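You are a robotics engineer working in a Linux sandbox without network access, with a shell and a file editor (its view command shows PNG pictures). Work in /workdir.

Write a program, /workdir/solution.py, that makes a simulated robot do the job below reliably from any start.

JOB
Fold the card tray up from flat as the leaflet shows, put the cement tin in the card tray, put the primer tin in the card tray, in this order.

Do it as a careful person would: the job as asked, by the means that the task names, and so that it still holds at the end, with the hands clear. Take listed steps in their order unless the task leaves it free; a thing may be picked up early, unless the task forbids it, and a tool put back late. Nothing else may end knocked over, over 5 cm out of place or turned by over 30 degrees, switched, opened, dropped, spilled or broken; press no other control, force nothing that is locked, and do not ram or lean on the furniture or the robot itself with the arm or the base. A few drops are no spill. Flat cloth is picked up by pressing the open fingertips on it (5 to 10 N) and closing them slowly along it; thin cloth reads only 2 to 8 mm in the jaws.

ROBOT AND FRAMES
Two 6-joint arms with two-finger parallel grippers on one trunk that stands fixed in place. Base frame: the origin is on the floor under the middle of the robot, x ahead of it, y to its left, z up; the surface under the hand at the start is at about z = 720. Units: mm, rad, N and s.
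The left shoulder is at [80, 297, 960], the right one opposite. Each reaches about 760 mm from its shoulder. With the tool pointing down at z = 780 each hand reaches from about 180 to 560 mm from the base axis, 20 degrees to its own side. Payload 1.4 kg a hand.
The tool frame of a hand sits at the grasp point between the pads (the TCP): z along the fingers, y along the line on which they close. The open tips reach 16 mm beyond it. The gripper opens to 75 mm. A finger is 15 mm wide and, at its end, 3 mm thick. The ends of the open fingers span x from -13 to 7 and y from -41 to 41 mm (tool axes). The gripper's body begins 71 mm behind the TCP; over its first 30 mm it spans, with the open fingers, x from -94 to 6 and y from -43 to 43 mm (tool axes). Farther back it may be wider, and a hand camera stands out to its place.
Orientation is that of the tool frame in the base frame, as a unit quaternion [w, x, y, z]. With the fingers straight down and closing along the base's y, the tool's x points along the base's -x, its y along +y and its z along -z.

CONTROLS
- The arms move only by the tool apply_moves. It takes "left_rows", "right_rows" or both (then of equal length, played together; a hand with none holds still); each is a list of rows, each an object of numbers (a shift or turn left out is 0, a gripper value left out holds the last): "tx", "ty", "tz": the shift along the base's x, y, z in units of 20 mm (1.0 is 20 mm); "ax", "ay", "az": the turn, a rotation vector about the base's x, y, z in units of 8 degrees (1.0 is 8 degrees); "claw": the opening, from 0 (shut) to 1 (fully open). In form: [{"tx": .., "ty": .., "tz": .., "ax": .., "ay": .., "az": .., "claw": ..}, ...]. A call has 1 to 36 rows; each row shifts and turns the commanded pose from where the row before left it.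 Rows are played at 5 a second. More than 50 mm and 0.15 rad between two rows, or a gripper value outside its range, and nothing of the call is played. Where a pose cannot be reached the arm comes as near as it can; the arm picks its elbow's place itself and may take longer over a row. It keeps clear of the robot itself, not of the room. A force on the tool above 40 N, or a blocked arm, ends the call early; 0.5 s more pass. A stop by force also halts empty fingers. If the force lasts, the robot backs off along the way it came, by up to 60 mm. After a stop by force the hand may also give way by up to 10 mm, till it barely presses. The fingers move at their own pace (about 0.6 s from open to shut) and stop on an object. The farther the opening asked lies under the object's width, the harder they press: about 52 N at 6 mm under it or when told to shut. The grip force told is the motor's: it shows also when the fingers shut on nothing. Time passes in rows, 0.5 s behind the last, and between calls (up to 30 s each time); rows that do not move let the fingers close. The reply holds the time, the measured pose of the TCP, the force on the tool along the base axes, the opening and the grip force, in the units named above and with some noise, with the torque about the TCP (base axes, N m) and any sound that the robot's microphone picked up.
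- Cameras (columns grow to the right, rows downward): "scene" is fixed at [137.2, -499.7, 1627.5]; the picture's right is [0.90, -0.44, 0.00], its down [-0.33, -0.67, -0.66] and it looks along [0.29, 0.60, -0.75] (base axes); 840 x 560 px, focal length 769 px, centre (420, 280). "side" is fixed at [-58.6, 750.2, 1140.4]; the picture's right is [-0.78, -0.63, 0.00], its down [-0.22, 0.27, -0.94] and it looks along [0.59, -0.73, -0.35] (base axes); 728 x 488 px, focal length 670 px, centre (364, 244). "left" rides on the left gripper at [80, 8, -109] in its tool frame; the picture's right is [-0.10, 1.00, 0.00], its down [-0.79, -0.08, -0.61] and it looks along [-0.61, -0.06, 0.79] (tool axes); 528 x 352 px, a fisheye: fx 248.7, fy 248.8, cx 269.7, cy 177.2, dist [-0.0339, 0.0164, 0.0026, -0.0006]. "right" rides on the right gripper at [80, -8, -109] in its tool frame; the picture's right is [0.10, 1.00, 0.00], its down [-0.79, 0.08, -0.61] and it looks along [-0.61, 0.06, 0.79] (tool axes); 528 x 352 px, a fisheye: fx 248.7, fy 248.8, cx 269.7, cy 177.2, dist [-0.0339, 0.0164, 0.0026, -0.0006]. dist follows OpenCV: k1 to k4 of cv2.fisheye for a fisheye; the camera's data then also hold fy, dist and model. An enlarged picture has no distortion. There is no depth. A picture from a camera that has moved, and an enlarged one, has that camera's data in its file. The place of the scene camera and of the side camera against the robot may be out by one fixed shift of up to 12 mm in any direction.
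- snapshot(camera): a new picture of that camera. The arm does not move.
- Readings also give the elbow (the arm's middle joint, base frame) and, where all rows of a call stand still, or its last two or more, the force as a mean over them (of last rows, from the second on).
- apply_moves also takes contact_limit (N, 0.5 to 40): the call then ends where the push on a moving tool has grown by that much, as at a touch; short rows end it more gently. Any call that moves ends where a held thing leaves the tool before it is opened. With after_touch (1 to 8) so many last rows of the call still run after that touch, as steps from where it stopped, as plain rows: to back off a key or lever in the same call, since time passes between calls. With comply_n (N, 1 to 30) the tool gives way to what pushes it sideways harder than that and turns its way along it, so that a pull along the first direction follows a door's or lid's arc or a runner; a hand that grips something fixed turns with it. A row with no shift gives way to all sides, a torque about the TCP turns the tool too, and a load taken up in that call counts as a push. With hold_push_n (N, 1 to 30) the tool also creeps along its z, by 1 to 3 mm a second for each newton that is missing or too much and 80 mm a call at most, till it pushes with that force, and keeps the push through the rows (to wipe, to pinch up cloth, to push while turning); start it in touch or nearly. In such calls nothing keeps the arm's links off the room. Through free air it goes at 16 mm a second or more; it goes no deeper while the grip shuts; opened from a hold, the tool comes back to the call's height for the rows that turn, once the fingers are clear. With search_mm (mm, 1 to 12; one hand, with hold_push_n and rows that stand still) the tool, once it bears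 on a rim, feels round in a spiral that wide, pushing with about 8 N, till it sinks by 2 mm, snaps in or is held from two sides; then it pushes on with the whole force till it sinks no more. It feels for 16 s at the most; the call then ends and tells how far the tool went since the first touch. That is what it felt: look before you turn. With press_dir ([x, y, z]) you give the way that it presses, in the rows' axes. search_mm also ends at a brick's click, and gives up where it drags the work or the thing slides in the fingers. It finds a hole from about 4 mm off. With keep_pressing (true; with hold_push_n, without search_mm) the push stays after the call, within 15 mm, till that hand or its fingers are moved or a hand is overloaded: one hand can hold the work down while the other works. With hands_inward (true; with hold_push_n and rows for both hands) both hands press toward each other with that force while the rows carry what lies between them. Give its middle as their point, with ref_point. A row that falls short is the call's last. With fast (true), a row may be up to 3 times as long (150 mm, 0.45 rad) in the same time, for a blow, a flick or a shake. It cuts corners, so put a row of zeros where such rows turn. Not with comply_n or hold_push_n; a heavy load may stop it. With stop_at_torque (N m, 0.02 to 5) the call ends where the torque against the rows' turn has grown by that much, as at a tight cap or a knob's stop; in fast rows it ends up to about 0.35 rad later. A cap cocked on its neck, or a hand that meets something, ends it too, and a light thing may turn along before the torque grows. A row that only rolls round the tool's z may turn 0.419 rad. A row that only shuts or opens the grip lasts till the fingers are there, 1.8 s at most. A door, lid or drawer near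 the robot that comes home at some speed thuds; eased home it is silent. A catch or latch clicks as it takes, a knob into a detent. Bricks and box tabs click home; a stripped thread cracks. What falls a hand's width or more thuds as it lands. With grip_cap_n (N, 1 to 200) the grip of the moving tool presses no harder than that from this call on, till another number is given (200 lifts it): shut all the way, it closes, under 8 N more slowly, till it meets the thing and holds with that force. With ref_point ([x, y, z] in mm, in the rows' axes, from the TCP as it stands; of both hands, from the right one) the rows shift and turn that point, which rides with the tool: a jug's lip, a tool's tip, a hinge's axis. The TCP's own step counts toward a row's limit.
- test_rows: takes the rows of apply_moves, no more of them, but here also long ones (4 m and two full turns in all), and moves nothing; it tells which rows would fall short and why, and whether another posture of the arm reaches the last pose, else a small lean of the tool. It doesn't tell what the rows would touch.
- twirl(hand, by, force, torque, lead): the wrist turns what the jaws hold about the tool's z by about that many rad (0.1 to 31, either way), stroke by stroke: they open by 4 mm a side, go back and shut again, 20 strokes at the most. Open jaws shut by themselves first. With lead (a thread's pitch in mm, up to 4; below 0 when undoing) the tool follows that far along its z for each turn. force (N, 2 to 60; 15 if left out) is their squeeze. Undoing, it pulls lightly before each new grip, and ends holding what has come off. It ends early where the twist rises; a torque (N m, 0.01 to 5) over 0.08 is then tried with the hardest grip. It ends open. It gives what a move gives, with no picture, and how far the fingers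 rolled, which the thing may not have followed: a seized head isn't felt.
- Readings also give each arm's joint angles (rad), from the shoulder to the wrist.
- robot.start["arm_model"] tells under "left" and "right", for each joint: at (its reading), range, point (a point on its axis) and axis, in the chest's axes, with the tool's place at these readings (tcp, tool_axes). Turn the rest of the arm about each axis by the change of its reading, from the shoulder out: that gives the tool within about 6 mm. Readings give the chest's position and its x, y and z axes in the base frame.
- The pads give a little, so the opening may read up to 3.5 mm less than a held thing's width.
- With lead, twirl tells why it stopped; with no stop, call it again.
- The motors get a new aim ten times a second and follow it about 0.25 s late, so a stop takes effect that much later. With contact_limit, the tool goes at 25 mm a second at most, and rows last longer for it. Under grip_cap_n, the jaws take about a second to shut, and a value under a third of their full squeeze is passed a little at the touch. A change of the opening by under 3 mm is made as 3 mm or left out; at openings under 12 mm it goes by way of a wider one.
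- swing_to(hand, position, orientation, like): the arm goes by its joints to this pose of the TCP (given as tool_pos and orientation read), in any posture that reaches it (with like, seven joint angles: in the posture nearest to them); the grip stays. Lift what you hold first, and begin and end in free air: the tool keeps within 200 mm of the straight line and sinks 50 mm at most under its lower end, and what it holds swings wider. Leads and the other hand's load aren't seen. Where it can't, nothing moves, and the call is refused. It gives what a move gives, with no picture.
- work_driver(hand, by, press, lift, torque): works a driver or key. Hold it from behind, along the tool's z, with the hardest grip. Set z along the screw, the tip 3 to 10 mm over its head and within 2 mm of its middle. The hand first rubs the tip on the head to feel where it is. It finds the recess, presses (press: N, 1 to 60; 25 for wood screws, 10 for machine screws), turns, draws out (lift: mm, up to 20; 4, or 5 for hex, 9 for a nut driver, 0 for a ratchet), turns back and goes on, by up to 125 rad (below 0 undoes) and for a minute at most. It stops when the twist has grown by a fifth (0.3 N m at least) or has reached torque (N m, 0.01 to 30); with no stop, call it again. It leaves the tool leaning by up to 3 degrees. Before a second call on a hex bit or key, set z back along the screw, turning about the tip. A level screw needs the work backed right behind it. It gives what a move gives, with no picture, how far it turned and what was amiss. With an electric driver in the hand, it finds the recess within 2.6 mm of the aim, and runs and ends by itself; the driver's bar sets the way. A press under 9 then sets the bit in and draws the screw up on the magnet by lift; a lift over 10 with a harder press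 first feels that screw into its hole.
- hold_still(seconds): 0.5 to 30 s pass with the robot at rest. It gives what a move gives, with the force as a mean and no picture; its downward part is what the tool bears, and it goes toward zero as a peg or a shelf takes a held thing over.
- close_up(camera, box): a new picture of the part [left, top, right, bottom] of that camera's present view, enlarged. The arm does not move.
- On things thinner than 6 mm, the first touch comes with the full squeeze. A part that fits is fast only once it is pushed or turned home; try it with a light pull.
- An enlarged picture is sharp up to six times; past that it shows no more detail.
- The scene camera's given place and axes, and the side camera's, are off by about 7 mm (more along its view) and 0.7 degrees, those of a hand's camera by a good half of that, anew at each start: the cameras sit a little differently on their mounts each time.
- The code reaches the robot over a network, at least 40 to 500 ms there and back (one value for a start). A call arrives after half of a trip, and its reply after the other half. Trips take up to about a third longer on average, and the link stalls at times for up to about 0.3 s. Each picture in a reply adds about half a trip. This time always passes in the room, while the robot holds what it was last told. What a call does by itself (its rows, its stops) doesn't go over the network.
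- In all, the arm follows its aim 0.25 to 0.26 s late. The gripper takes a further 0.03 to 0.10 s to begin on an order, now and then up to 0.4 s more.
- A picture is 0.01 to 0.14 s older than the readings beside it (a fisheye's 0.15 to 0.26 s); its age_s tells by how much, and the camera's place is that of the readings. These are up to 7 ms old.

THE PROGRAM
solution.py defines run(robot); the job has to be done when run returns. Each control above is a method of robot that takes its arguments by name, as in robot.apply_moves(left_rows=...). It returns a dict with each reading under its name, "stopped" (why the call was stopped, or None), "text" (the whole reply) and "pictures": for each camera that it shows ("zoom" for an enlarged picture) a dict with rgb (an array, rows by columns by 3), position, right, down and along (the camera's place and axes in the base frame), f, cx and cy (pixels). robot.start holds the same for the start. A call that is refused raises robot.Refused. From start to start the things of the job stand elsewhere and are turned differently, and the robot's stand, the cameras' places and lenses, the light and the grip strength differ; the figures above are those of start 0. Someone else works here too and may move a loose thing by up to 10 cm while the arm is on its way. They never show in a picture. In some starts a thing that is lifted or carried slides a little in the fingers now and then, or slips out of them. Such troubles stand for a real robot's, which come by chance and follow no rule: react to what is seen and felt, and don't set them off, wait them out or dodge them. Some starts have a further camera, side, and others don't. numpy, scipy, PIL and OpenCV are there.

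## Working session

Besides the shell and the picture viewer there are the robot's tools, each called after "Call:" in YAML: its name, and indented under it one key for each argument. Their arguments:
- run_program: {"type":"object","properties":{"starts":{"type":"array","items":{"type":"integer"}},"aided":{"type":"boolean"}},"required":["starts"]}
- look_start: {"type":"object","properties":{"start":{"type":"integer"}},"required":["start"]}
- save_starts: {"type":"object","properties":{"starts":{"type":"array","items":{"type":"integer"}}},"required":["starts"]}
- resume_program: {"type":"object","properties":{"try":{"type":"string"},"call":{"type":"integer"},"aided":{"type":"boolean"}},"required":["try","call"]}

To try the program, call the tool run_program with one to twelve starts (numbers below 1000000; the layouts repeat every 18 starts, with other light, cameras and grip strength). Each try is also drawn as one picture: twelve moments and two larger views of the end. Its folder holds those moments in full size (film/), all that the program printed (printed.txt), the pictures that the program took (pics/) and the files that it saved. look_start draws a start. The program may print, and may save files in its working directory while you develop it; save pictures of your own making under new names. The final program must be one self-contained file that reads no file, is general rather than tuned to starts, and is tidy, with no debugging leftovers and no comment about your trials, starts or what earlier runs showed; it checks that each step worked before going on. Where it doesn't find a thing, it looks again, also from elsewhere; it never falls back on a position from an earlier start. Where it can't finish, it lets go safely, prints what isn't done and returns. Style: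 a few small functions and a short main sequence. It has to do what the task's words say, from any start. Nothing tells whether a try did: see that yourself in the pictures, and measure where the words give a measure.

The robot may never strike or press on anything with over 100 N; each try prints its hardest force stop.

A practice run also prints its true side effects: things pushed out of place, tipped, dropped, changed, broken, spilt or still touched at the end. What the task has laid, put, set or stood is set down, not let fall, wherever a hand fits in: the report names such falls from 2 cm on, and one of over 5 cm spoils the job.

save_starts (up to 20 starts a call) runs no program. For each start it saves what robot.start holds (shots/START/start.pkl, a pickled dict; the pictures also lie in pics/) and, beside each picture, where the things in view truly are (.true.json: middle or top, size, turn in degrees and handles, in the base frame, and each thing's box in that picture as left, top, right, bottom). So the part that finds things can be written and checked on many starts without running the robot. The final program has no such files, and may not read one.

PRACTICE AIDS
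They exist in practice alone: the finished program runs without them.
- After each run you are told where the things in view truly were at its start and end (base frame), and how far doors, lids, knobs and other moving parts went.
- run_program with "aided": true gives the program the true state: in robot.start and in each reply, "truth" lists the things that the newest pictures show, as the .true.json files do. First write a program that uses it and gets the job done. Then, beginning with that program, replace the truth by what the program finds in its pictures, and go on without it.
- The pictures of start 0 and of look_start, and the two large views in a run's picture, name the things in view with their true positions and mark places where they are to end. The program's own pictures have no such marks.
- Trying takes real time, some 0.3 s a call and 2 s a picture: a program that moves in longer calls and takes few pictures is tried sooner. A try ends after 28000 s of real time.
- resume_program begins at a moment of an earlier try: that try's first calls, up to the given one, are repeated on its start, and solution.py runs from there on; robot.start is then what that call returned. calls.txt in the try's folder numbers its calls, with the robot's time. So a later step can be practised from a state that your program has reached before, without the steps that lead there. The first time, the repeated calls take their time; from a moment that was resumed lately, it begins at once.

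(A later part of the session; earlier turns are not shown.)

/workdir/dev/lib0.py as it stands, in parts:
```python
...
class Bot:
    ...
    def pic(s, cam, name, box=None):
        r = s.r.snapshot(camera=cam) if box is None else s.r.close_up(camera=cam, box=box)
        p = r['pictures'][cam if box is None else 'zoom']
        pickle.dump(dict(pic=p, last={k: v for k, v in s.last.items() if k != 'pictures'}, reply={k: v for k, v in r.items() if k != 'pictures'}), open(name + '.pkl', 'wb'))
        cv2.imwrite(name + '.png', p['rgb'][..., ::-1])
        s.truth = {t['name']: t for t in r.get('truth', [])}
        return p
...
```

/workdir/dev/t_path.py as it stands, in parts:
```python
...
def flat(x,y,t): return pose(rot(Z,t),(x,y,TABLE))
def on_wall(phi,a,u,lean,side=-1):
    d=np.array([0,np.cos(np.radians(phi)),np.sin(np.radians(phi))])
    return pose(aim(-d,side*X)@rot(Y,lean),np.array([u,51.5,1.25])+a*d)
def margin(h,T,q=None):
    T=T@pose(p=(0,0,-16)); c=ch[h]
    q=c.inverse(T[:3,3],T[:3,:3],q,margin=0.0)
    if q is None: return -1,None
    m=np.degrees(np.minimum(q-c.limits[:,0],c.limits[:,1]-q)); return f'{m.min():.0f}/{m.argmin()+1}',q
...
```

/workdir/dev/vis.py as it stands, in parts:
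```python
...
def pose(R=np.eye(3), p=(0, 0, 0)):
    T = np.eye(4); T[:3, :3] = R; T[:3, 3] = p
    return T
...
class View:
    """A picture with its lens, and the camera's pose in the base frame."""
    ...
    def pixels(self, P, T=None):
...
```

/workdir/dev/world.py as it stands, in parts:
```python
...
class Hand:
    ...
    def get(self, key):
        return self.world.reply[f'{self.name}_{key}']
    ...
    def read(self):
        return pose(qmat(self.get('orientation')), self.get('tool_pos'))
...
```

```bash
cd /workdir; cat dev/world.py dev/act.py dev/e13.py; cat dev/mk.sh
```

```text
PLACE, LIFT, ANGLES = slice(0, 3), slice(3, 6), slice(6, 18)
ERROR = {'left': slice(18, 27), 'right': slice(27, 36), 'scene': slice(36, 42), 'side': slice(42, 48)}
STIFFNESS = np.array([80, 80, 80, 10, 10, 10.0])
ARM_SIGMA = np.array([1.0, 1.5, 1.5, 4, 3, 3, 12, 12, 8])
class Hand:
    """One arm. Poses given to it and returned by it are true poses of the fingertips' middle."""
    def __init__(self, world, name):
        self.world, self.name = world, name
        self.chain = Chain(world.robot.start, name)
        self.mount = None
        self.seen_at = self.joints()
        self.aim = self.read()
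    def get(self, key):
        return self.world.reply[f'{self.name}_{key}']
    def joints(self):
        return np.array(self.get('joint angles'))[self.chain.use]
    def read(self):
        return pose(qmat(self.get('orientation')), self.get('tool_pos'))
    def correction(self, q, error):
        p0, R0 = self.chain.forward(q)[:2]
        p, R = self.chain.forward(q + np.radians(error[:6]))[:2]
        return pose(R, p + error[6:]) @ np.linalg.inv(pose(R0, p0))
    def tip(self):
        return self.correction(self.joints(), self.world.x[ERROR[self.name]]) @ self.read() @ TIP
    def command_for(self, tip, q=None, load=(0, 0, 0), at=(0, 0, 0)):
        """The command under which the fingertips come to tip while their point at exerts the force load."""
        error = self.world.x[ERROR[self.name]]; offset = np.radians(error[:6])
        T = tip @ np.linalg.inv(TIP)
        q = self.chain.inverse(T[:3, 3] - error[6:], T[:3, :3], (self.joints() if q is None else q) + offset, offset)
        if q is None:
            return None, None
        axes, points = self.chain.forward(q)[2:]
        give = np.cross(axes, apply(tip, at) - error[6:] - points) @ load / 1000 / STIFFNESS
        p, R = self.chain.forward(q - offset + give)[:2]
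        return pose(R, p), q - offset
    def steps(self, T, step, deg):
        shift, turn = T[:3, 3] - self.aim[:3, 3], rv(T[:3, :3] @ self.aim[:3, :3].T)
        n = int(max(1, np.ceil(np.linalg.norm(shift) / step), np.ceil(np.linalg.norm(turn) / deg)))
        self.aim = T
        return [dict(zip(('tx', 'ty', 'tz', 'ax', 'ay', 'az'), (np.r_[shift / 20, turn / 8] / n).tolist())) for _ in range(n)]
    def rows(self, tips, claw=None, step=25, deg=7, load=(0, 0, 0), at=(0, 0, 0)):
        rows, q = [], None
        for tip in tips:
            T, q = self.command_for(tip, q, load, at)
            if T is None:
                raise Trouble(f'the {self.name} hand cannot reach {tip[:3, 3].round()}')
            rows += self.steps(T, step, deg)
        if claw is not None:
            rows[0]['claw'] = claw / 75
        return rows
    def play(self, rows, **options):
        for i in range(0, len(rows), 36):
            reply = self.world.call('apply_moves', **{self.name + '_rows': rows[i:i + 36]}, **options)
            if reply['stopped'] or 'out of reach' in reply['text']:
                self.aim = self.read()
                return False
        return True
    def move(self, *tips, claw=None, step=25, deg=7, rest=0, load=(0, 0, 0), at=(0, 0, 0), **options):
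        return self.play(self.rows(tips, claw, step, deg, load, at) + [{}] * rest, **options)
    def settle(self, tip, tries=2, within=1.0):
        """Go to tip in free air, making up for the sag and friction of the joints."""
        self.move(tip, step=15, rest=1)
        for _ in range(tries):
            want, self.aim = self.aim, self.read()
            if np.linalg.norm(apply(want, TIP[:3, 3]) - apply(self.aim, TIP[:3, 3])) < within:
                self.aim = want
                break
            self.play(self.steps(want, 10, 5) + [{}])
    def grip(self, opening, cap=200, rest=2):
        return self.play([{'claw': opening / 75}] + [{}] * rest, grip_cap_n=cap)
TIP = pose(p=(0, 0, 16))
class Trouble(Exception):
    pass
class World:
    """What is known of the card and of the errors of the arms and cameras: a mean x and a covariance."""
    def __init__(self, robot):
        self.robot, self.reply = robot, robot.start
        self.x = np.zeros(48)
        self.cov = np.diag(np.r_[30, 30, 10, np.full(15, 0.01), ARM_SIGMA, ARM_SIGMA, [8, 8, 8, 0.5, 0.5, 0.5] * 2] ** 2)
        self.hands = {h: Hand(self, h) for h in ('left', 'right')}
        self.fixed = [c for c in ('scene', 'side') if c in robot.start['pictures']]
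        for h, hand in self.hands.items():
            hand.mount, quality = fit_mount(View(robot.start['pictures'][h]), hand.read(), hand.get('opening'))
    def call(self, control, **arguments):
        reply = getattr(self.robot, control)(**arguments)
        if 'left_tool_pos' in reply:
            self.reply = reply
        self.n = getattr(self, 'n', 0) + 1
        if control not in ('snapshot', 'close_up'):
            with open('log.txt', 'a') as f:
                for h in ('left', 'right'):
                    if h + '_rows' in arguments:
                        rows = arguments[h + '_rows']
                        d = np.sum([[r.get(k, 0) for k in ('tx', 'ty', 'tz', 'ax', 'ay', 'az')] for r in rows], 0) * [20, 20, 20, 8, 8, 8]
                        t = self.hands[h].tip()
                        print(self.n, h[0], len(rows), d, [round(r['claw'] * 75) for r in rows if 'claw' in r], {k[:6]: v for k, v in arguments.items() if 'rows' not in k and k != 'press_dir'}, '->', t[:3, 3], (t[:3, 2] * 57.3).round(), 'F', np.round(reply[h + '_wrist_force']), 'o', reply[h + '_opening'], reply[h + '_gripper_force'], (reply['stopped'] or '')[:60], file=f)
        if reply['stopped']: print('  STOP', reply['stopped'][:150])
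        for l in reply['text'].split('\n'):
            if not l.startswith(('stops so', 'time', 'left_', 'right_', 'chest', 'left joints', 'right joints', 'truth', 'stopped')) and control != 'snapshot' and control != 'close_up': print('  NOTE', l[:200])
        if 'truth' in reply and reply['truth']: self.truth = {t['name']: t for t in reply['truth']}
        return reply
    def frame(self):
        return pose(rot(Z, self.x[2]), (self.x[0], self.x[1], TABLE))
    def poses(self, x=None):
        x = self.x if x is None else x
        return panel_poses(x[PLACE], dict(zip(HINGES, x[ANGLES])), x[LIFT])
    def camera(self, name, view, x):
        if name in self.hands:
            hand = self.hands[name]
            return hand.correction(hand.joints(), x[ERROR[name]]) @ hand.read() @ hand.mount
        return view.T @ nudge(x[ERROR[name]])
    def forget(self, index, sigma, value=None):
        index = np.arange(48)[index]
        if value is not None: self.x[index] = value
        self.cov[index, :] = self.cov[:, index] = 0
        self.cov[index, index] = np.square(sigma)
    def expect(self, hinge, angle, sigma):
        self.forget([6 + HINGES.index(hinge)], sigma, angle)
    def angle(self, hinge):
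        return self.x[6 + HINGES.index(hinge)]
    def loosen(self, shift, turn):
        self.cov[PLACE, PLACE] += np.diag(np.square([shift, shift, turn]))
    def update(self, views, reaches=(12, 8, 5, 3, 2)):
        """Fit everything to the card's edges in these views; returns the share of the edges that fit."""
        for name, hand in self.hands.items():
            if name in views:
                moved = min(1.0, 0.1 + np.linalg.norm(hand.joints() - hand.seen_at))
                self.cov[ERROR[name], ERROR[name]] += np.diag(np.r_[[0.2] * 6, [1.0] * 3] ** 2) * moved
                hand.seen_at = hand.joints()
        x, information = self.x.copy(), np.linalg.inv(self.cov)
        for reach in reaches:
            blocks = {}
            for name, view in views.items():
                found = rim_matches(view, self.camera(name, view, x), self.poses(x), reach)
                if found: blocks[name] = found
            for _ in range(2):
                H, g, errors = information.copy(), information @ (x - self.x), []
                steps = [self.poses(x + 0.01 * np.eye(48)[i]) for i in range(18)]
                now = self.poses(x)
                for name, found in blocks.items():
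                    view, T = views[name], self.camera(name, views[name], x)
                    edge, normal = (np.concatenate([m[k] for m in found]) for k in (2, 3))
                    def miss(poses, T):
                        return ((view.pixels(np.concatenate([apply(poses[m[0]], m[1]) for m in found]), T) - edge) * normal).sum(1)
                    r = miss(now, T); J = np.zeros((len(r), 48))
                    for i in range(18):
                        J[:, i] = (miss(steps[i], T) - r) / 0.01
                    for i in range(48)[ERROR[name]]:
                        J[:, i] = (miss(now, self.camera(name, view, x + 0.01 * np.eye(48)[i])) - r) / 0.01
                    w = 1 / (1 + (r / (reach / 3)) ** 2) / max(reach / 3, 1.2) ** 2
                    H += J.T @ (J * w[:, None]); g += J.T @ (w * r); errors.append(r)
                x = x - np.linalg.solve(H, g)
        self.x, self.cov = x, np.linalg.inv(H)
        self.blocks = blocks
        self.quality = {n: (int((np.abs(r) < 1.2).sum()), sum(m[4] for m in blocks[n])) for n, r in zip(blocks, errors)}
        return self.quality
    def look(self, *cameras, tag=None, **options):
        views = {c: View(self.call('snapshot', camera=c)['pictures'][c]) for c in cameras}
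        q = self.update(views, **options)
        if tag:
            for c, v in views.items():
                cv2.imwrite(f'{tag}_{c}.jpg', draw(v, self.camera(c, v, self.x), dict(poses=self.poses(), matches=[self.blocks.get(c, [])]), scale=2 if c in self.hands else 1))
        return q
    def begin(self):
        views = {c: View(p) for c, p in self.robot.start['pictures'].items()}
        place, score = find_blank([views[c] for c in self.fixed])
        self.x[PLACE] = place
        self.update({c: views[c] for c in self.fixed})
        return self.update({'left': views['left']}, (30, 20, 12, 8, 5, 3, 2))
def zoom(w, cam, P, half, name):
    v = View(w.robot.start['pictures'][cam]); T = w.camera(cam, v, w.x)
    c = v.pixels(P, T); s = half * v.pic['f'] / np.linalg.norm(np.asarray(P) - T[:3, 3]); H, W = v.light.shape
    r = w.call('close_up', camera=cam, box=[float(max(0, c[0] - 1.5 * s)), float(max(0, c[1] - s)), float(min(W, c[0] + 1.5 * s)), float(min(H, c[1] + s))])
    cv2.imwrite(name + '.jpg', r['pictures']['zoom']['rgb'][..., ::-1])
def report(w, tag, *hands):
    T = getattr(w, 'truth', {})
    s = ' '.join(''.join(a[0] for a in n.split()[2:]) + '=%d' % t['now'] for n, t in sorted(T.items()) if 'now' in t and abs(t['now']) > 0.6)
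    t = T.get('card tray', {})
    line = f"{tag} {t.get('centre')} {t.get('yaw')} t{t.get('tilt')} {s}"
    for h in hands:
        tip = np.linalg.inv(w.frame()) @ h.tip()
        line += f" | {h.name[0]} {tip[:3, 3]} z{(tip[:3, 2] * 57.3).round()} F{np.array(h.get('wrist_force')).round()} o{h.get('opening')}"
    print(line)
def between(A, B, f):
    """The pose a share f of the way from A to B."""
    R = Rot.from_rotvec(np.radians(rv(B[:3, :3] @ A[:3, :3].T)) * f).as_matrix() @ A[:3, :3]
    return pose(R, A[:3, 3] + f * (B[:3, 3] - A[:3, 3]))
def up(T, h):
    return pose(p=(0, 0, h)) @ T
def flat(x, y, turn):
    return pose(rot(Z, turn), (x, y, TABLE))
def reachable(hand, tips):
    q = None
    for T in tips:
        q = hand.command_for(T, q)[1]
        if q is None: return False
    return True
def drag(w, hand, goal, spots):
    """Slide the card to the frame goal with the open fingertips pressed on it."""
    start = w.frame(); goal = between(start, goal, 1.35)
    for spot in spots:
        if reachable(hand, [between(start, goal, f) @ spot for f in np.linspace(0, 1, 5)] + [up(start @ spot, 60), up(goal @ spot, 60)]): break
    else: raise Trouble('no spot')
    hand.move(up(start @ spot, 60), claw=75, rest=2); w.look(hand.name)
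    start = w.frame()
    spot = up(spot, CARD)
    hand.settle(up(start @ spot, 5), tries=1)
    push = np.array([0, 0, -10.0])
    hand.move(start @ spot, load=push / 5, step=4)
    hand.move(start @ spot, load=push, step=8)
    way = unit((goal @ spot)[:3, 3] - (start @ spot)[:3, 3])
    hand.move(*[between(start, goal, f) @ spot for f in np.linspace(0, 1, 7)[1:]], step=10, deg=4, rest=2, load=push + 5.5 * way)
    now = hand.tip() @ np.linalg.inv(spot)
    hand.move(now @ spot, load=push, step=10)
    hand.move(up(now @ spot, 5), up(now @ spot, 70), rest=2)
    now = between(start, now, 1 / 1.35)
    w.x[PLACE] = *now[:2, 3], w.x[2] + rv(now[:3, :3] @ start[:3, :3].T)[2]
    print('dragged', w.x[:3], 'goal', goal[:2, 3])
    w.loosen(10, 4); w.look(hand.name, tag='drag', reaches=(30, 20, 12, 8, 5, 3, 2))
def on_wall(w, phi, a, u, lean, side=-1, off=0):
    d = np.array([0, np.cos(np.radians(phi)), np.sin(np.radians(phi))])
    return w.frame() @ pose(aim(-d, side * X) @ rot(Y, lean), np.array([u, 51.5, CARD / 2]) + a * d + off * np.cross(X, d))
def run(robot):
    w = World(robot); w.begin(); L = w.hands['left']
    W = ('wall', 1)
    def see(tag):
        w.call('snapshot', camera='left'); report(w, tag, L)
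    L.move(pose(DOWN, (290, 260, 900)), rest=2)
    v = View(w.call('snapshot', camera='left')['pictures']['left']); w.update({'left': v})
    E, sc = find_edge(v, w.camera('left', v, w.x), w.x[:2]); print('edge', E[:3, 3], sc, w.x[:3])
    goal = flat(E[0, 3] + 60, 480, 90)
    for _ in range(4):
        drag(w, L, goal, [pose(aim(-Z, Y), (0, v, 0)) for v in (0, 30, 60)]); print(w.x[:3])
        if abs(w.x[0] - goal[0, 3]) < 4 and abs(w.x[2] - 90) < 2: break
    G = lambda phi, a, off=0: on_wall(w, phi, a, 70, 10, off=off)
    L.move(G(90, 100), G(60, 90), G(38, 70, -15), claw=50, rest=2); w.look('left', tag='b')
    L.move(G(38, 15, -17), step=12); L.settle(G(38, 3, -18)); see('c')
    L.move(G(38, 0, -14), claw=32, rest=1, grip_cap_n=40, load=(0, 0, -2)); see('d')
    L.move(G(38, 0, -8), claw=20, rest=1, load=(0, 0, -2)); see('d')
    L.move(G(38, 2, 0), claw=0, rest=4, load=(0, 0, -2)); see('e')
    L.move(*[G(p, 8) for p in np.linspace(38, 128, 9)[1:]], deg=6, rest=1, load=(0, 0, -2)); see('f')
    for p in (120, 110, 100):
        L.move(G(p, 8), deg=6, rest=1, load=(0, 0, -2)); see('b%d' % p); print(L.get('wrist_torque'))
    L.move(G(100, 14), claw=30, rest=2); see('o30')
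    L.move(G(90, 16), claw=75, rest=2); see('o75')
    L.move(G(90, 90)); see('g')
    w.call('hold_still', seconds=30); see('h')
    w.call('hold_still', seconds=30); see('h')
#!/bin/bash
cd /workdir; cat "$@" > solution.py; python3 -m py_compile solution.py; date
```

View /workdir/start0/pics/000_scene.png

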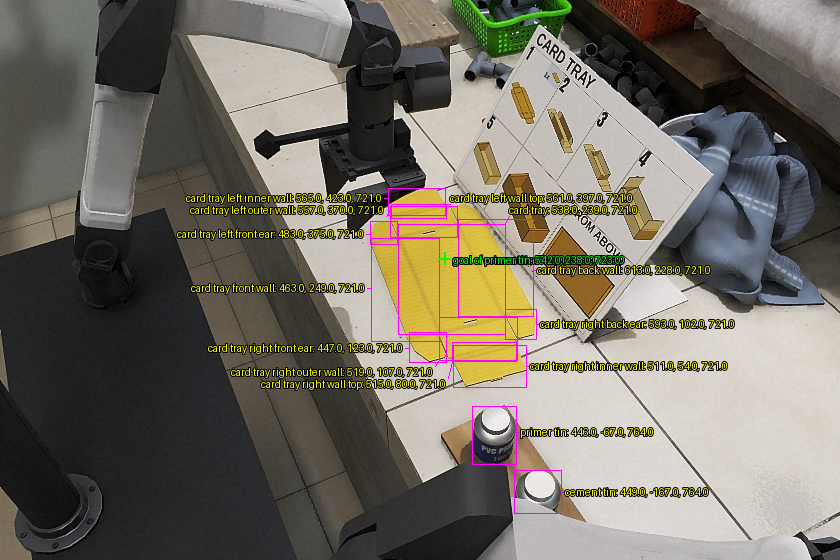

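```bash
cd /workdir; ls; ls runs | tail -8; ls runs/023*/ runs/023*/film; cat runs/023*/printed.txt; cat dev/t_path.py; cat dev/m.py; cat shots/0/pics/*scene*.true.json | head -c 5000
```

```text
__pycache__
dev
pics
runs
shots
solution.py
start0
016_start17
017_start17
018_start17
019_start0
020_start17
021_start17
022_start17
023_start17
runs/023_start17/:
b_left.jpg
calls.txt
drag_left.jpg
film
film.png
log.txt
pics
printed.txt
solution.py

runs/023_start17/film:
00_0s.png
01_5s.png
02_10s.png
03_18s.png
04_28s.png
05_34s.png
06_34s.png
07_41s.png
08_46s.png
09_80s.png
10_110s.png
11_111s.png
edge [253.4 266.1 720. ] 0.43733194 [428.4 266.8  89. ]
dragged [314.7 483.2  90.3] goal [273.2 554.6]
[313.7 469.6  91. ]
c [308.0, 460.0, 721.0] -89.0 t0  | l [ 68.5  64.5 -12.2] z[-10. -45. -35.] F[-1.  2. -2.] o49.9
d [307.0, 460.0, 721.0] -89.0 t0  | l [67.5 59.4 -9.2] z[-10. -45. -34.] F[ 0. -0.  2.] o32.2
d [311.0, 460.0, 722.0] -89.0 t0 fw=10 | l [68.2 55.6 -5.3] z[-10. -45. -34.] F[-2. -0.  0.] o20.8
e [300.0, 460.0, 722.0] -89.0 t0 fw=35 | l [68.6 60.1  1.5] z[-10. -44. -35.] F[-7.  1.  3.] o3.1
f [318.0, 464.0, 741.0] -89.0 t20 bw=19 fw=100 lbe=1 low=2 | l [71.4 36.3 39.9] z[-11.  32. -46.] F[-3. -1. 13.] o2.9
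b120 [316.0, 464.0, 729.0] -89.0 t8 bw=8 fw=105 lbe=1 low=2 | l [70.6 42.1 19.3] z[-10.  27. -50.] F[1. 2. 7.] o2.6
[0.22, -0.75, 0.01]
b110 [316.0, 461.0, 724.0] -89.0 t2 bw=6 fw=103 lbe=1 low=1 | l [67.8 43.4  8.6] z[-10.  18. -53.] F[2. 1. 2.] o2.3
[-0.02, -0.29, -0.03]
b100 [315.0, 460.0, 723.0] -89.0 t1 bw=6 fw=96 lbe=1 low=1 | l [67.1 45.   6.5] z[-10.   9. -56.] F[1. 1. 0.] o2.3
[-0.04, -0.09, 0.02]
o30 [324.0, 459.0, 721.0] -92.0 t0 bw=6 fw=57 lbe=1 low=0 | l [66.5 47.6 13.6] z[-10.  10. -56.] F[-0.  1. -0.] o30.4
o75 [324.0, 459.0, 721.0] -92.0 t0 bw=6 fw=57 lbe=1 low=0 | l [67.6 50.5 17.1] z[-10.   0. -56.] F[ 0.  1. -1.] o74.9
g [324.0, 459.0, 721.0] -92.0 t0 bw=6 fw=57 lbe=1 low=0 | l [67.4 50.7 88.7] z[-10.   0. -56.] F[ 2.  4. -2.] o74.9
h [324.0, 459.0, 721.0] -92.0 t0 bw=6 fw=57 lbe=1 low=0 | l [68.6 51.3 89.1] z[-10.   0. -56.] F[-0.  0.  1.] o74.9
h [324.0, 459.0, 721.0] -92.0 t0 bw=6 fw=57 lbe=1 low=0 | l [68.9 50.9 89.9] z[-10.   0. -56.] F[ 0.  1. -1.] o74.9
for f in ('lib','kin','vis'): exec(open(f'dev/{f}.py').read())
st=pickle.load(open('shots/17/start.pkl','rb'))
ch={h:Chain(st,h) for h in ('left','right')}
def flat(x,y,t): return pose(rot(Z,t),(x,y,TABLE))
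def on_wall(phi,a,u,lean,side=-1):
    d=np.array([0,np.cos(np.radians(phi)),np.sin(np.radians(phi))])
    return pose(aim(-d,side*X)@rot(Y,lean),np.array([u,51.5,1.25])+a*d)
def margin(h,T,q=None):
    T=T@pose(p=(0,0,-16)); c=ch[h]
    q=c.inverse(T[:3,3],T[:3,:3],q,margin=0.0)
    if q is None: return -1,None
    m=np.degrees(np.minimum(q-c.limits[:,0],c.limits[:,1]-q)); return f'{m.min():.0f}/{m.argmin()+1}',q
if __name__=='__main__':
  for e in (235,295,355):
    print('edge',e)
    for y,t,phis in ((480,90,(38,90,120,130,135)),(400,90,(120,130,135)),(300,90,(120,130,135)),(400,45,(90,135,152)),(350,20,(90,152)),(350,0,(90,152)),(400,0,(90,152)),(400,-45,(90,)),(440,-90,(80,)),(480,-90,(80,))):
        print('  ',y,t,[(p,margin('left',flat(e+60,y,t)@on_wall(p,12,70,10))[0]) for p in phis])
#!/usr/bin/env python3
"""montage: m.py out cols width files..."""
import sys
from PIL import Image, ImageDraw
out, cols, w = sys.argv[1], int(sys.argv[2]), int(sys.argv[3]); fs = sys.argv[4:]
h = w * 2 // 3
im = Image.new('RGB', (w * cols, h * ((len(fs) + cols - 1) // cols)))
for i, f in enumerate(fs):
    a = Image.open(f).convert('RGB'); s = min(w / a.width, h / a.height)
    a = a.resize((int(a.width * s), int(a.height * s)), Image.LANCZOS)
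    ImageDraw.Draw(a).text((3, 3), f.split('/')[-1][:-4], fill=(255, 0, 255))
    im.paste(a, ((i % cols) * w, (i // cols) * h))
im.save(out)
{"time_s": 0.0, "things": [{"name": "card tray", "centre": [538.0, 239.0, 721.0], "size": [216.0, 103.0, 3.0], "yaw": -98.0, "tilt": 0, "foot_top_z": [720.0, 723.0], "box": [398, 224, 505, 334]}, {"name": "cement tin", "centre": [449.0, -167.0, 764.0], "size": [52.0, 52.0, 70.0], "yaw": 1.0, "tilt": 0, "foot_top_z": [729.0, 799.0], "box": [514, 470, 561, 513]}, {"name": "card tray inside", "top": [542.0, 238.0, 723.0], "size": [172.0, 76.0], "yaw": -98.0}, {"name": "primer tin", "centre": [446.0, -67.0, 764.0], "size": [52.0, 52.0, 70.0], "yaw": 1.0, "tilt": 0, "foot_top_z": [729.0, 799.0], "box": [472, 406, 516, 464]}, {"name": "card tray front wall", "centre": [463.0, 249.0, 721.0], "moves": "turns", "axis": [0.14, 0.99, 0.0], "pivot": [487.0, 246.0, 721.0], "now": -0.0, "shut_open": [90.0, 0.0], "box": [371, 238, 439, 341]}, {"name": "card tray right front ear", "centre": [447.0, 123.0, 721.0], "handles": [[448.0, 106.0, 721.0]], "moves": "turns", "axis": [-0.99, 0.14, 0.0], "pivot": [448.0, 146.0, 721.0], "now": 0.0, "shut_open": [90.0, 0.0], "box": [409, 332, 446, 362]}, {"name": "blue t-shirt", "centre": [564.0, -406.0, 765.0], "corners": [[644.0, -311.0, 725.0], [518.0, -288.0, 730.0], [476.0, -491.0, 788.0], [659.0, -509.0, 735.0]], "top_z": 861.0, "own_corners": [[663.0, -450.0, 722.0], [630.0, -431.0, 721.0], [660.0, -366.0, 750.0], [661.0, -381.0, 724.0]], "lies_open": 0.12, "neck": [505.0, -384.0, 798.0]}, {"name": "card tray left front ear", "centre": [483.0, 375.0, 721.0], "handles": [[489.0, 392.0, 721.0]], "moves": "turns", "axis": [0.99, -0.14, 0.0], "pivot": [477.0, 353.0, 721.0], "now": 0.0, "shut_open": [90.0, 0.0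], "box": [370, 221, 397, 244]}, {"name": "card tray right outer wall", "centre": [519.0, 107.0, 721.0], "moves": "turns", "axis": [-0.99, 0.14, 0.0], "pivot": [523.0, 131.0, 721.0], "now": 0.0, "shut_open": [90.0, 0.0], "box": [439, 317, 517, 360]}, {"name": "card tray right wall top", "centre": [515.0, 80.0, 721.0], "moves": "turns", "axis": [-0.99, 0.14, 0.0], "pivot": [516.0, 84.0, 721.0], "now": -0.0, "shut_open": [90.0, 0.0], "box": [452, 342, 516, 361]}, {"name": "card tray left outer wall", "centre": [557.0, 370.0, 721.0], "moves": "turns", "axis": [0.99, -0.14, 0.0], "pivot": [553.0, 346.0, 721.0], "now": 0.0, "shut_open": [90.0, 0.0], "box": [390, 206, 457, 237]}, {"name": "card tray right inner wall", "centre": [511.0, 54.0, 721.0], "handles": [[509.0, 38.0, 721.0]], "moves": "turns", "axis": [-0.99, 0.14, 0.0], "pivot": [515.0, 77.0, 721.0], "now": -0.0, "shut_open": [90.0, 0.0], "box": [453, 345, 526, 387]}, {"name": "card tray back wall", "centre": [613.0, 228.0, 721.0], "moves": "turns", "axis": [-0.14, -0.99, 0.0], "pivot": [589.0, 231.0, 721.0], "now": -0.0, "shut_open": [90.0, 0.0], "box": [458, 219, 533, 316]}, {"name": "card tray left wall top", "centre": [561.0, 397.0, 721.0], "moves": "turns", "axis": [0.99, -0.14, 0.0], "pivot": [560.0, 393.0, 721.0], "now": -0.0, "shut_open": [90.0, 0.0], "box": [391, 204, 446, 218]}, {"name": "card tray right back ear", "centre": [593.0, 102.0, 721.0], "handles": [[587.0, 86.0, 721.0]], "moves": "turns", "axis": [-0.99, 0.14, 0.0], "pivot": [599.0, 124.0, 721.0], "now": 0.0, "shut_open": [90.0, 0.0], "box": [505, 309, 536, 339]}, {"name": "card tray left inner wall", "centre": [565.0, 423.0, 721.0], "handles": [[567.0, 439.0, 721.0]], "moves": "turns", "axis": [0.99, -0.14, 0.0], "pivot": [561.0, 400.0, 721.0], "now":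 -0.0, "shut_open": [90.0, 0.0], "box": [388, 188, 445, 215]}]}
```

```bash
cd /workdir; ls pics | head -40; ls runs/002*/ runs/003*/ runs/002*/pics runs/003*/pics | head -80
```

```text
runs/002_start8/:
a_grip.png
a_grip2.png
a_leaf.png
a_leaf2.png
a_leaf3.png
a_side.png
a_tab.png
calls.txt
film
film.png
pics
printed.txt
solution.py

runs/002_start8/pics:
000_left.json
000_left.png
000_right.json
000_right.png
000_scene.json
000_scene.png
000_side.json
000_side.png
001_zoom.json
001_zoom.png
002_zoom.json
002_zoom.png
003_zoom.json
003_zoom.png
004_zoom.json
004_zoom.png
005_zoom.json
005_zoom.png
007_zoom.json
007_zoom.png
008_zoom.json
008_zoom.png

runs/003_start6/:
calls.txt
film
film.png
pics
printed.txt
s0.pkl
s0.png
s1.pkl
s1.png
solution.py
top.pkl
top.png
topz.pkl
topz.png
topz1.pkl
topz1.png
topz2.pkl
topz2.png

runs/003_start6/pics:
000_left.json
000_left.png
000_right.json
000_right.png
000_scene.json
000_scene.png
000_side.json
000_side.png
015_left.json
015_left.png
016_zoom.json
016_zoom.png
017_zoom.json
017_zoom.png
018_zoom.json
018_zoom.png
021_scene.json
021_scene.png
022_side.json
022_side.png
```

```bash
cd /workdir; python3 dev/m.py dev/t.png 2 800 runs/002_start8/a_leaf.png runs/002_start8/a_leaf2.png runs/002_start8/a_leaf3.png runs/002_start8/a_tab.png
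```

```text
(no output)
```

View /workdir/dev/t.png

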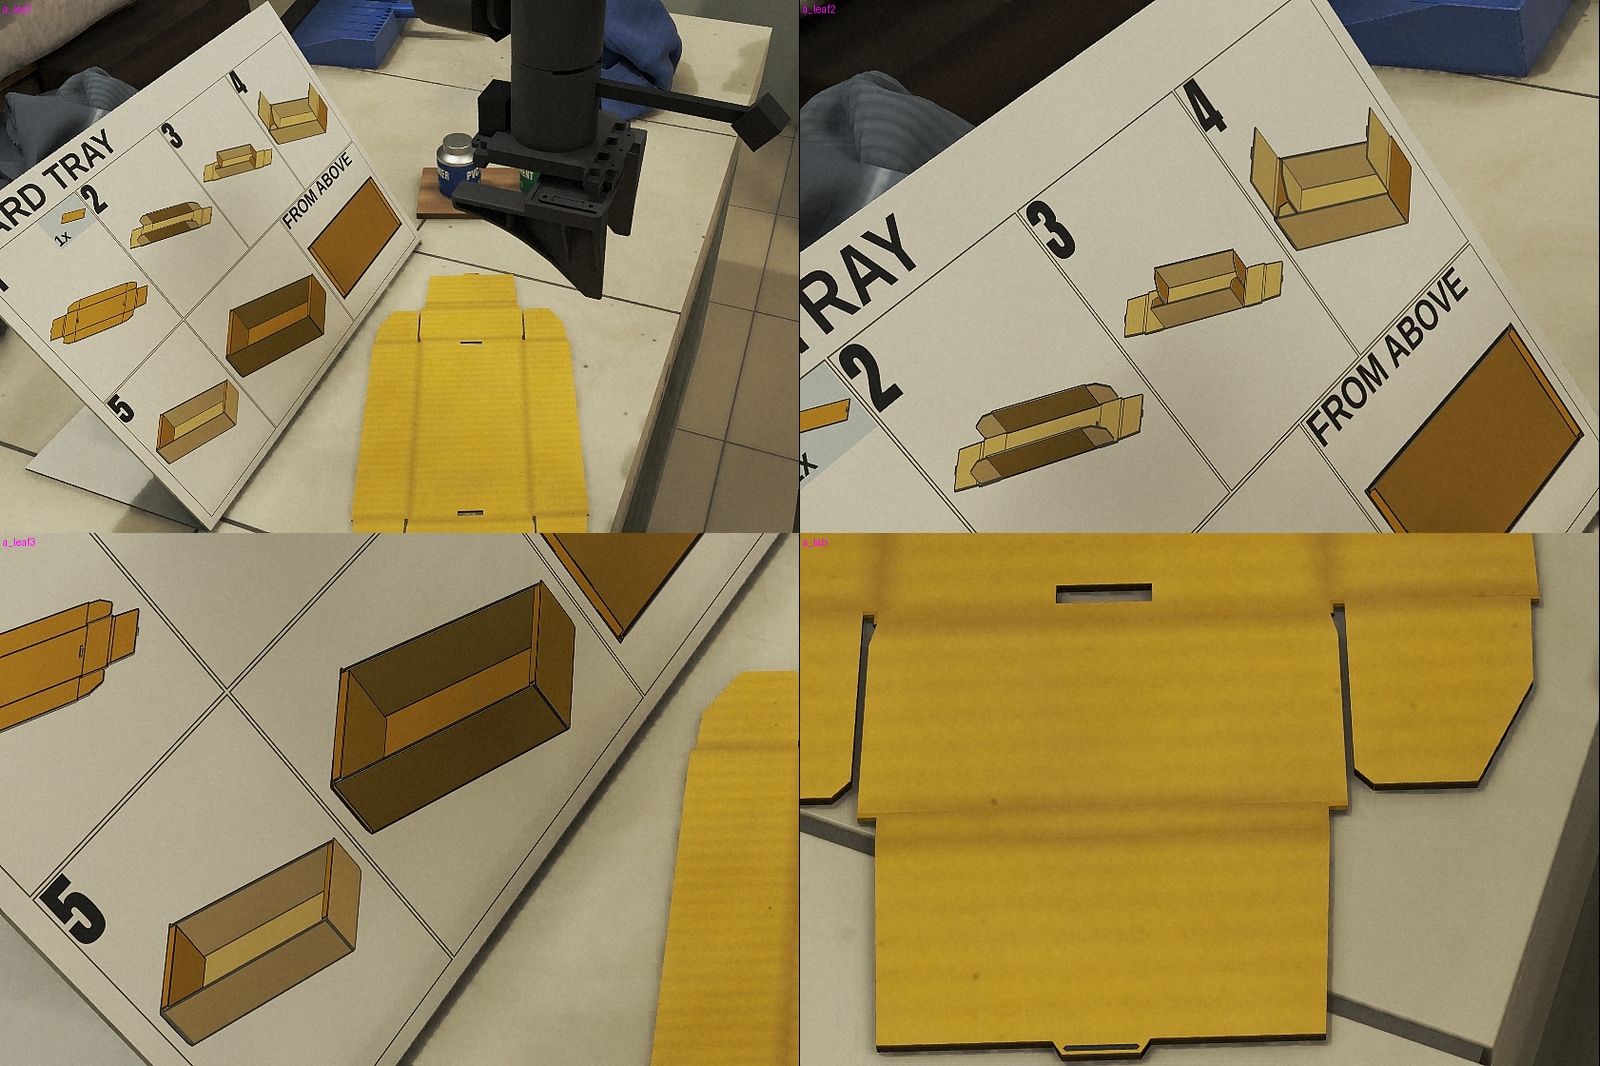

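View /workdir/runs/023_start17/film.png

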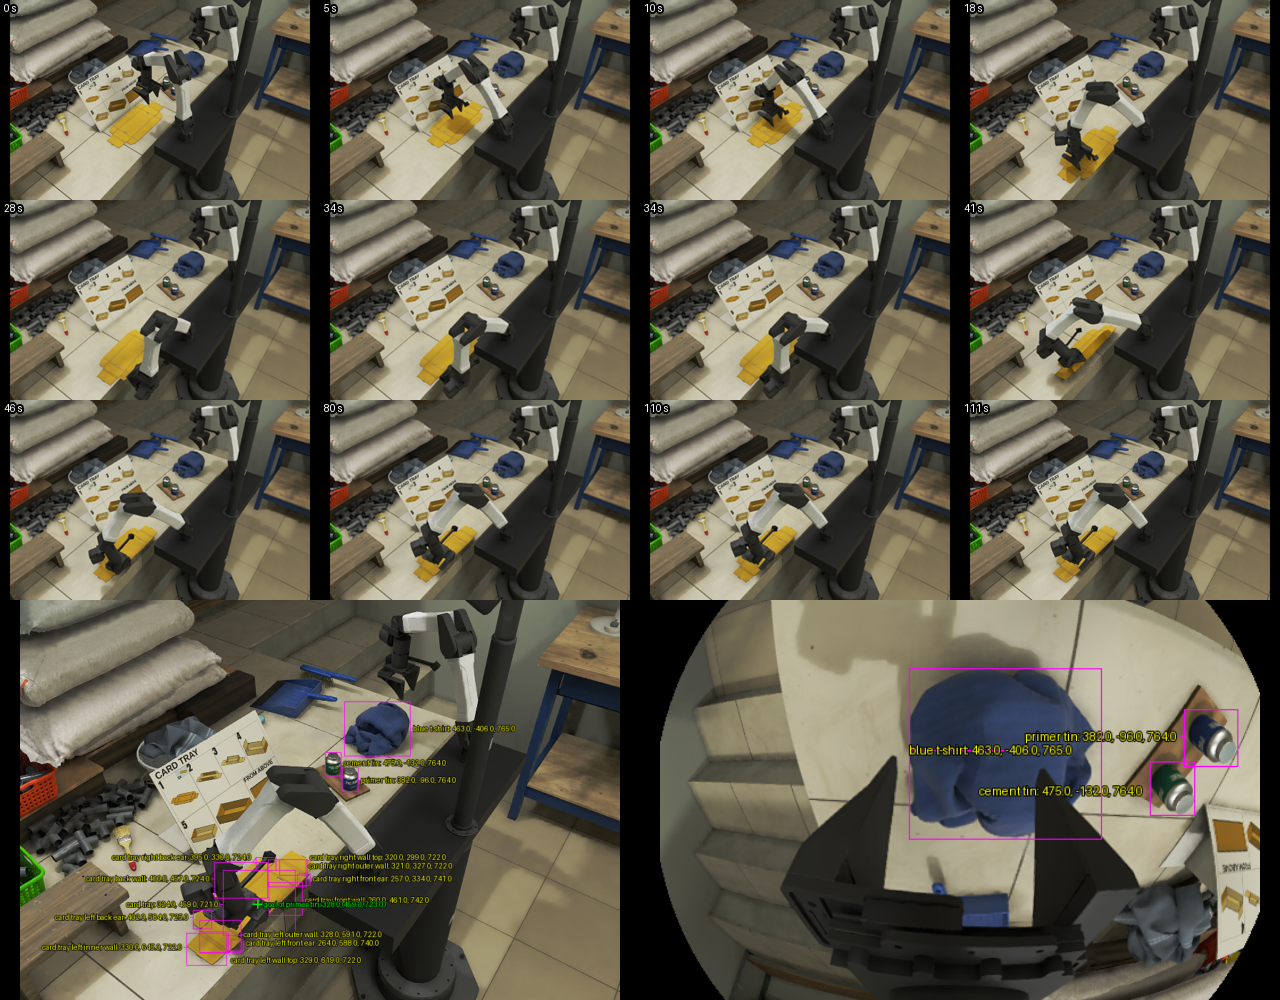

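```bash
cd /workdir
python3 - <<'E'
import json,glob,numpy as np
for s in range(18):
    T={}
    for f in glob.glob(f'shots/{s}/pics/*.true.json'):
        for t in json.load(open(f))['things']: T[t['name']]=t
    sh=T.get('blue t-shirt',{}).get('centre')
    e=sh[0]-218 if sh else 0
    b=T.get('tin board',{})
    print(s,'edge',e,'tray',T['card tray']['centre'][:2],T['card tray']['yaw'],'cem',T['cement tin']['centre'][:2],'pri',T['primer tin']['centre'][:2],'board',b.get('centre'),b.get('yaw'),len(glob.glob(f'shots/{s}/pics/*side.png')), [n for n in T if 'tray' not in n and 'tin' not in n and 'shirt' not in n])
E
```

```text
0 edge 346.0 tray [538.0, 239.0] -98.0 cem [449.0, -167.0] pri [446.0, -67.0] board None None 1 []
1 edge 295.0 tray [427.0, 320.0] -101.0 cem [460.0, -123.0] pri [371.0, -77.0] board None None 1 []
2 edge 295.0 tray [470.0, 183.0] -90.0 cem [418.0, -167.0] pri [472.0, -251.0] board [445.0, -209.0, 724.0] -148.0 1 []
3 edge 345.0 tray [515.0, 175.0] -96.0 cem [521.0, -180.0] pri [453.0, -254.0] board [487.0, -217.0, 724.0] 138.0 1 []
4 edge 246.0 tray [406.0, 227.0] -74.0 cem [454.0, -227.0] pri [530.0, -161.0] board None None 1 []
5 edge 245.0 tray [393.0, 189.0] -105.0 cem [367.0, -176.0] pri [444.0, -112.0] board None None 1 []
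6 edge 245.0 tray [444.0, 86.0] -84.0 cem [438.0, -319.0] pri [389.0, -232.0] board [413.0, -275.0, 724.0] 29.0 1 []
7 edge 295.0 tray [465.0, 178.0] -77.0 cem [504.0, -233.0] pri [408.0, -203.0] board None None 1 []
8 edge 295.0 tray [448.0, 215.0] 112.0 cem [503.0, -155.0] pri [597.0, -121.0] board None None 1 []
9 edge 246.0 tray [387.0, 292.0] 64.0 cem [475.0, -94.0] pri [375.0, -104.0] board None None 1 []
10 edge 245.0 tray [383.0, 128.0] -105.0 cem [565.0, -157.0] pri [466.0, -148.0] board None None 1 []
11 edge 296.0 tray [466.0, 311.0] -99.0 cem [520.0, -46.0] pri [614.0, -14.0] board None None 1 []
12 edge 295.0 tray [483.0, 283.0] -82.0 cem [483.0, -102.0] pri [526.0, -12.0] board None None 1 []
13 edge 245.0 tray [442.0, 273.0] -95.0 cem [483.0, -54.0] pri [573.0, -97.0] board None None 1 ['leaflet']
14 edge 245.0 tray [377.0, 121.0] -110.0 cem [530.0, -112.0] pri [432.0, -128.0] board None None 1 []
15 edge 245.0 tray [382.0, 384.0] 106.0 cem [346.0, -28.0] pri [445.0, -45.0] board None None 1 []
16 edge 0 tray [488.0, 136.0] -65.0 cem [533.0, -253.0] pri [440.0, -217.0] board None None 1 []
17 edge 245.0 tray [421.0, 262.0] -91.0 cem [475.0, -132.0] pri [382.0, -96.0] board None None 1 []
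```

```bash
cd /workdir; cat > dev/t_path2.py <<'E'
exec(open('dev/t_path.py').read().split("if __name__")[0])
for e in (235,295,355):
    print('edge',e)
    for dx in (63,100,140):
      for y in (400,480):
        print('  ',dx,y,[(p,margin('left',flat(e+dx,y,-90)@on_wall(p,16,70,10))[0]) for p in (60,90,120,152)])
    print('turn',[(t,margin('left',pose(p=(0,0,100))@flat(e+70,480,t)@on_wall(90,16,70,10))[0]) for t in range(90,-91,-30)])
E
python3 dev/t_path2.py; python3 - <<'E'
import pickle,numpy as np
st=pickle.load(open('/workdir/shots/17/start.pkl','rb'))
m=st['arm_model']['left']
for k in m: print(k,np.round(m[k],2).tolist())
E
```

```text
edge 235
   63 400 [(60, '22/4'), (90, '37/6'), (120, '14/3'), (152, -1)]
   63 480 [(60, '23/6'), (90, '21/6'), (120, '13/3'), (152, -1)]
   100 400 [(60, '15/4'), (90, '36/6'), (120, '23/3'), (152, -1)]
   100 480 [(60, '17/4'), (90, '22/6'), (120, '21/6'), (152, -1)]
   140 400 [(60, '4/4'), (90, '35/6'), (120, '32/3'), (152, -1)]
   140 480 [(60, '7/4'), (90, '22/6'), (120, '22/6'), (152, -1)]
turn [(90, '27/4'), (60, '18/4'), (30, '13/4'), (0, '15/4'), (-30, '23/4'), (-60, '34/4'), (-90, '21/6')]
edge 295
   63 400 [(60, '9/4'), (90, '35/6'), (120, '28/3'), (152, -1)]
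   63 480 [(60, '11/4'), (90, '22/6'), (120, '21/6'), (152, -1)]
   100 400 [(60, -1), (90, '35/6'), (120, '36/6'), (152, -1)]
   100 480 [(60, -1), (90, '23/6'), (120, '22/6'), (152, -1)]
   140 400 [(60, -1), (90, '34/6'), (120, '35/6'), (152, '2/4')]
   140 480 [(60, -1), (90, '23/6'), (120, '23/6'), (152, -1)]
turn [(90, '23/4'), (60, '10/4'), (30, -1), (0, -1), (-30, '11/4'), (-60, '26/4'), (-90, '22/6')]
edge 355
   63 400 [(60, -1), (90, '34/6'), (120, '35/6'), (152, -1)]
   63 480 [(60, -1), (90, '23/6'), (120, '22/6'), (152, -1)]
   100 400 [(60, -1), (90, '34/6'), (120, '34/6'), (152, '7/4')]
   100 480 [(60, -1), (90, '23/6'), (120, '23/6'), (152, '5/4')]
   140 400 [(60, -1), (90, '33/4'), (120, '34/6'), (152, '16/4')]
   140 480 [(60, -1), (90, '24/6'), (120, '24/6'), (152, '14/4')]
turn [(90, '17/4'), (60, -1), (30, -1), (0, -1), (-30, -1), (-60, '13/4'), (-90, '23/6')]
at [0.25, 0.21, 0.0, 1.79, 1.15, 1.57, 0.25]
range [[-2.58, 3.02], [-1.54, 2.06], [0.0, 0.0], [0.03, 3.05], [-1.54, 1.54], [0.03, 3.11], [-2.06, 2.06]]
point [[60.0, 300.0, -40.9], [79.4, 295.0, 0.0], [79.4, 295.0, 0.0], [131.8, 281.7, 258.4], [372.1, 220.6, 212.2], [409.9, 211.0, 138.0], [371.5, 220.8, 102.9]]
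axis [[0.0, 0.0, -1.0], [0.25, 0.97, 0.0], [0.0, 0.0, 0.0], [0.25, 0.97, 0.0], [0.25, 0.97, 0.0], [0.97, -0.25, -0.01], [0.01, -0.0, 1.0]]Traceback (most recent call last):
  File "<stdin>", line 4, in <module>
    return _wrapfunc(a, 'round', decimals=decimals, out=out)
    return _wrapit(obj, method, *args, **kwds)
    result = getattr(arr, method)(*args, **kwds)
numpy._core._exceptions._UFuncOutputCastingError: Cannot cast ufunc 'multiply' output from dtype('float64') to dtype('bool') with casting rule 'same_kind'
```

```bash
cd /workdir; cat > dev/t_path2.py <<'E'
exec(open('dev/t_path.py').read().split("if __name__")[0])
def mm(T):
    s=margin('left',T)[0]
    return -1 if s==-1 else int(s.split('/')[0])
for e in (235,295,355):
    print('edge',e)
    for t in (30,0,-20,-40,-60):
      print('  turn',t,[(dx,y,min(mm(flat(e+dx,y,t)@on_wall(p,16,70,10)) for p in (90,120,152))) for dx in (30,63,90) for y in (300,380,460)])
E
python3 dev/t_path2.py
```

```text
edge 235
  turn 30 [(30, 300, 4), (30, 380, 11), (30, 460, 19), (63, 300, -1), (63, 380, 2), (63, 460, 9), (90, 300, -1), (90, 380, -1), (90, 460, -1)]
  turn 0 [(30, 300, 20), (30, 380, 30), (30, 460, 26), (63, 300, 15), (63, 380, 30), (63, 460, 26), (90, 300, 9), (90, 380, 29), (90, 460, 26)]
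  turn -20 [(30, 300, 31), (30, 380, 26), (30, 460, 27), (63, 300, 30), (63, 380, 26), (63, 460, 27), (90, 300, 29), (90, 380, 26), (90, 460, 27)]
  turn -40 [(30, 300, 27), (30, 380, 26), (30, 460, 27), (63, 300, 26), (63, 380, 27), (63, 460, 34), (90, 300, 26), (90, 380, 27), (90, 460, 34)]
  turn -60 [(30, 300, 26), (30, 380, 20), (30, 460, -1), (63, 300, 27), (63, 380, 25), (63, 460, -1), (90, 300, 28), (90, 380, 30), (90, 460, 7)]
edge 295
  turn 30 [(30, 300, -1), (30, 380, -1), (30, 460, -1), (63, 300, -1), (63, 380, -1), (63, 460, -1), (90, 300, -1), (90, 380, -1), (90, 460, -1)]
  turn 0 [(30, 300, 9), (30, 380, 29), (30, 460, 26), (63, 300, 0), (63, 380, 21), (63, 460, 21), (90, 300, -1), (90, 380, 12), (90, 460, 11)]
  turn -20 [(30, 300, 29), (30, 380, 26), (30, 460, 27), (63, 300, 28), (63, 380, 26), (63, 460, 26), (90, 300, 24), (90, 380, 23), (90, 460, 18)]
  turn -40 [(30, 300, 26), (30, 380, 27), (30, 460, 34), (63, 300, 26), (63, 380, 28), (63, 460, 34), (90, 300, 26), (90, 380, 28), (90, 460, 28)]
  turn -60 [(30, 300, 28), (30, 380, 30), (30, 460, 7), (63, 300, 29), (63, 380, 34), (63, 460, 15), (90, 300, 30), (90, 380, 37), (90, 460, 21)]
edge 355
  turn 30 [(30, 300, -1), (30, 380, -1), (30, 460, -1), (63, 300, -1), (63, 380, -1), (63, 460, -1), (90, 300, -1), (90, 380, -1), (90, 460, -1)]
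  turn 0 [(30, 300, -1), (30, 380, 12), (30, 460, 11), (63, 300, -1), (63, 380, -1), (63, 460, -1), (90, 300, -1), (90, 380, -1), (90, 460, -1)]
  turn -20 [(30, 300, 24), (30, 380, 23), (30, 460, 18), (63, 300, 12), (63, 380, 10), (63, 460, -1), (90, 300, -1), (90, 380, -1), (90, 460, -1)]
  turn -40 [(30, 300, 26), (30, 380, 28), (30, 460, 28), (63, 300, 17), (63, 380, 19), (63, 460, 17), (90, 300, -1), (90, 380, -1), (90, 460, -1)]
  turn -60 [(30, 300, 30), (30, 380, 37), (30, 460, 21), (63, 300, 26), (63, 380, 30), (63, 460, 28), (90, 300, 17), (90, 380, 22), (90, 460, 23)]
```

```bash
cd /workdir; cat > dev/t_plat.py <<'E'
for f in ('lib','kin','vis'): exec(open(f'dev/{f}.py').read())
st=pickle.load(open('shots/17/start.pkl','rb'))
ims=[]
for c in ('scene','side'):
    v=View(st['pictures'][c]); im=(np.clip((v.pic['rgb']/255.)**0.6,0,1)*255).astype('u1')[...,::-1].copy()
    for z,col in ((866,(0,0,255)),):
        for x in (60,100,140,180):
            for y in (300,400,450):
                p=v.pixels([x,y,z]); cv2.circle(im,tuple(int(a) for a in p),2,col,-1); cv2.putText(im,f'{x},{y}',tuple(int(a) for a in p),0,0.3,(0,255,0))
    cv2.imwrite(f'dev/p_{c}.png',im); print(c,v.T[:3,3])
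E
python3 dev/t_plat.py; python3 dev/m.py dev/t.png 2 800 dev/p_scene.png dev/p_side.png
```

```text
scene [-366.1 1133.8 1926.7]
side [ -23.9  836.9 1119.6]
```

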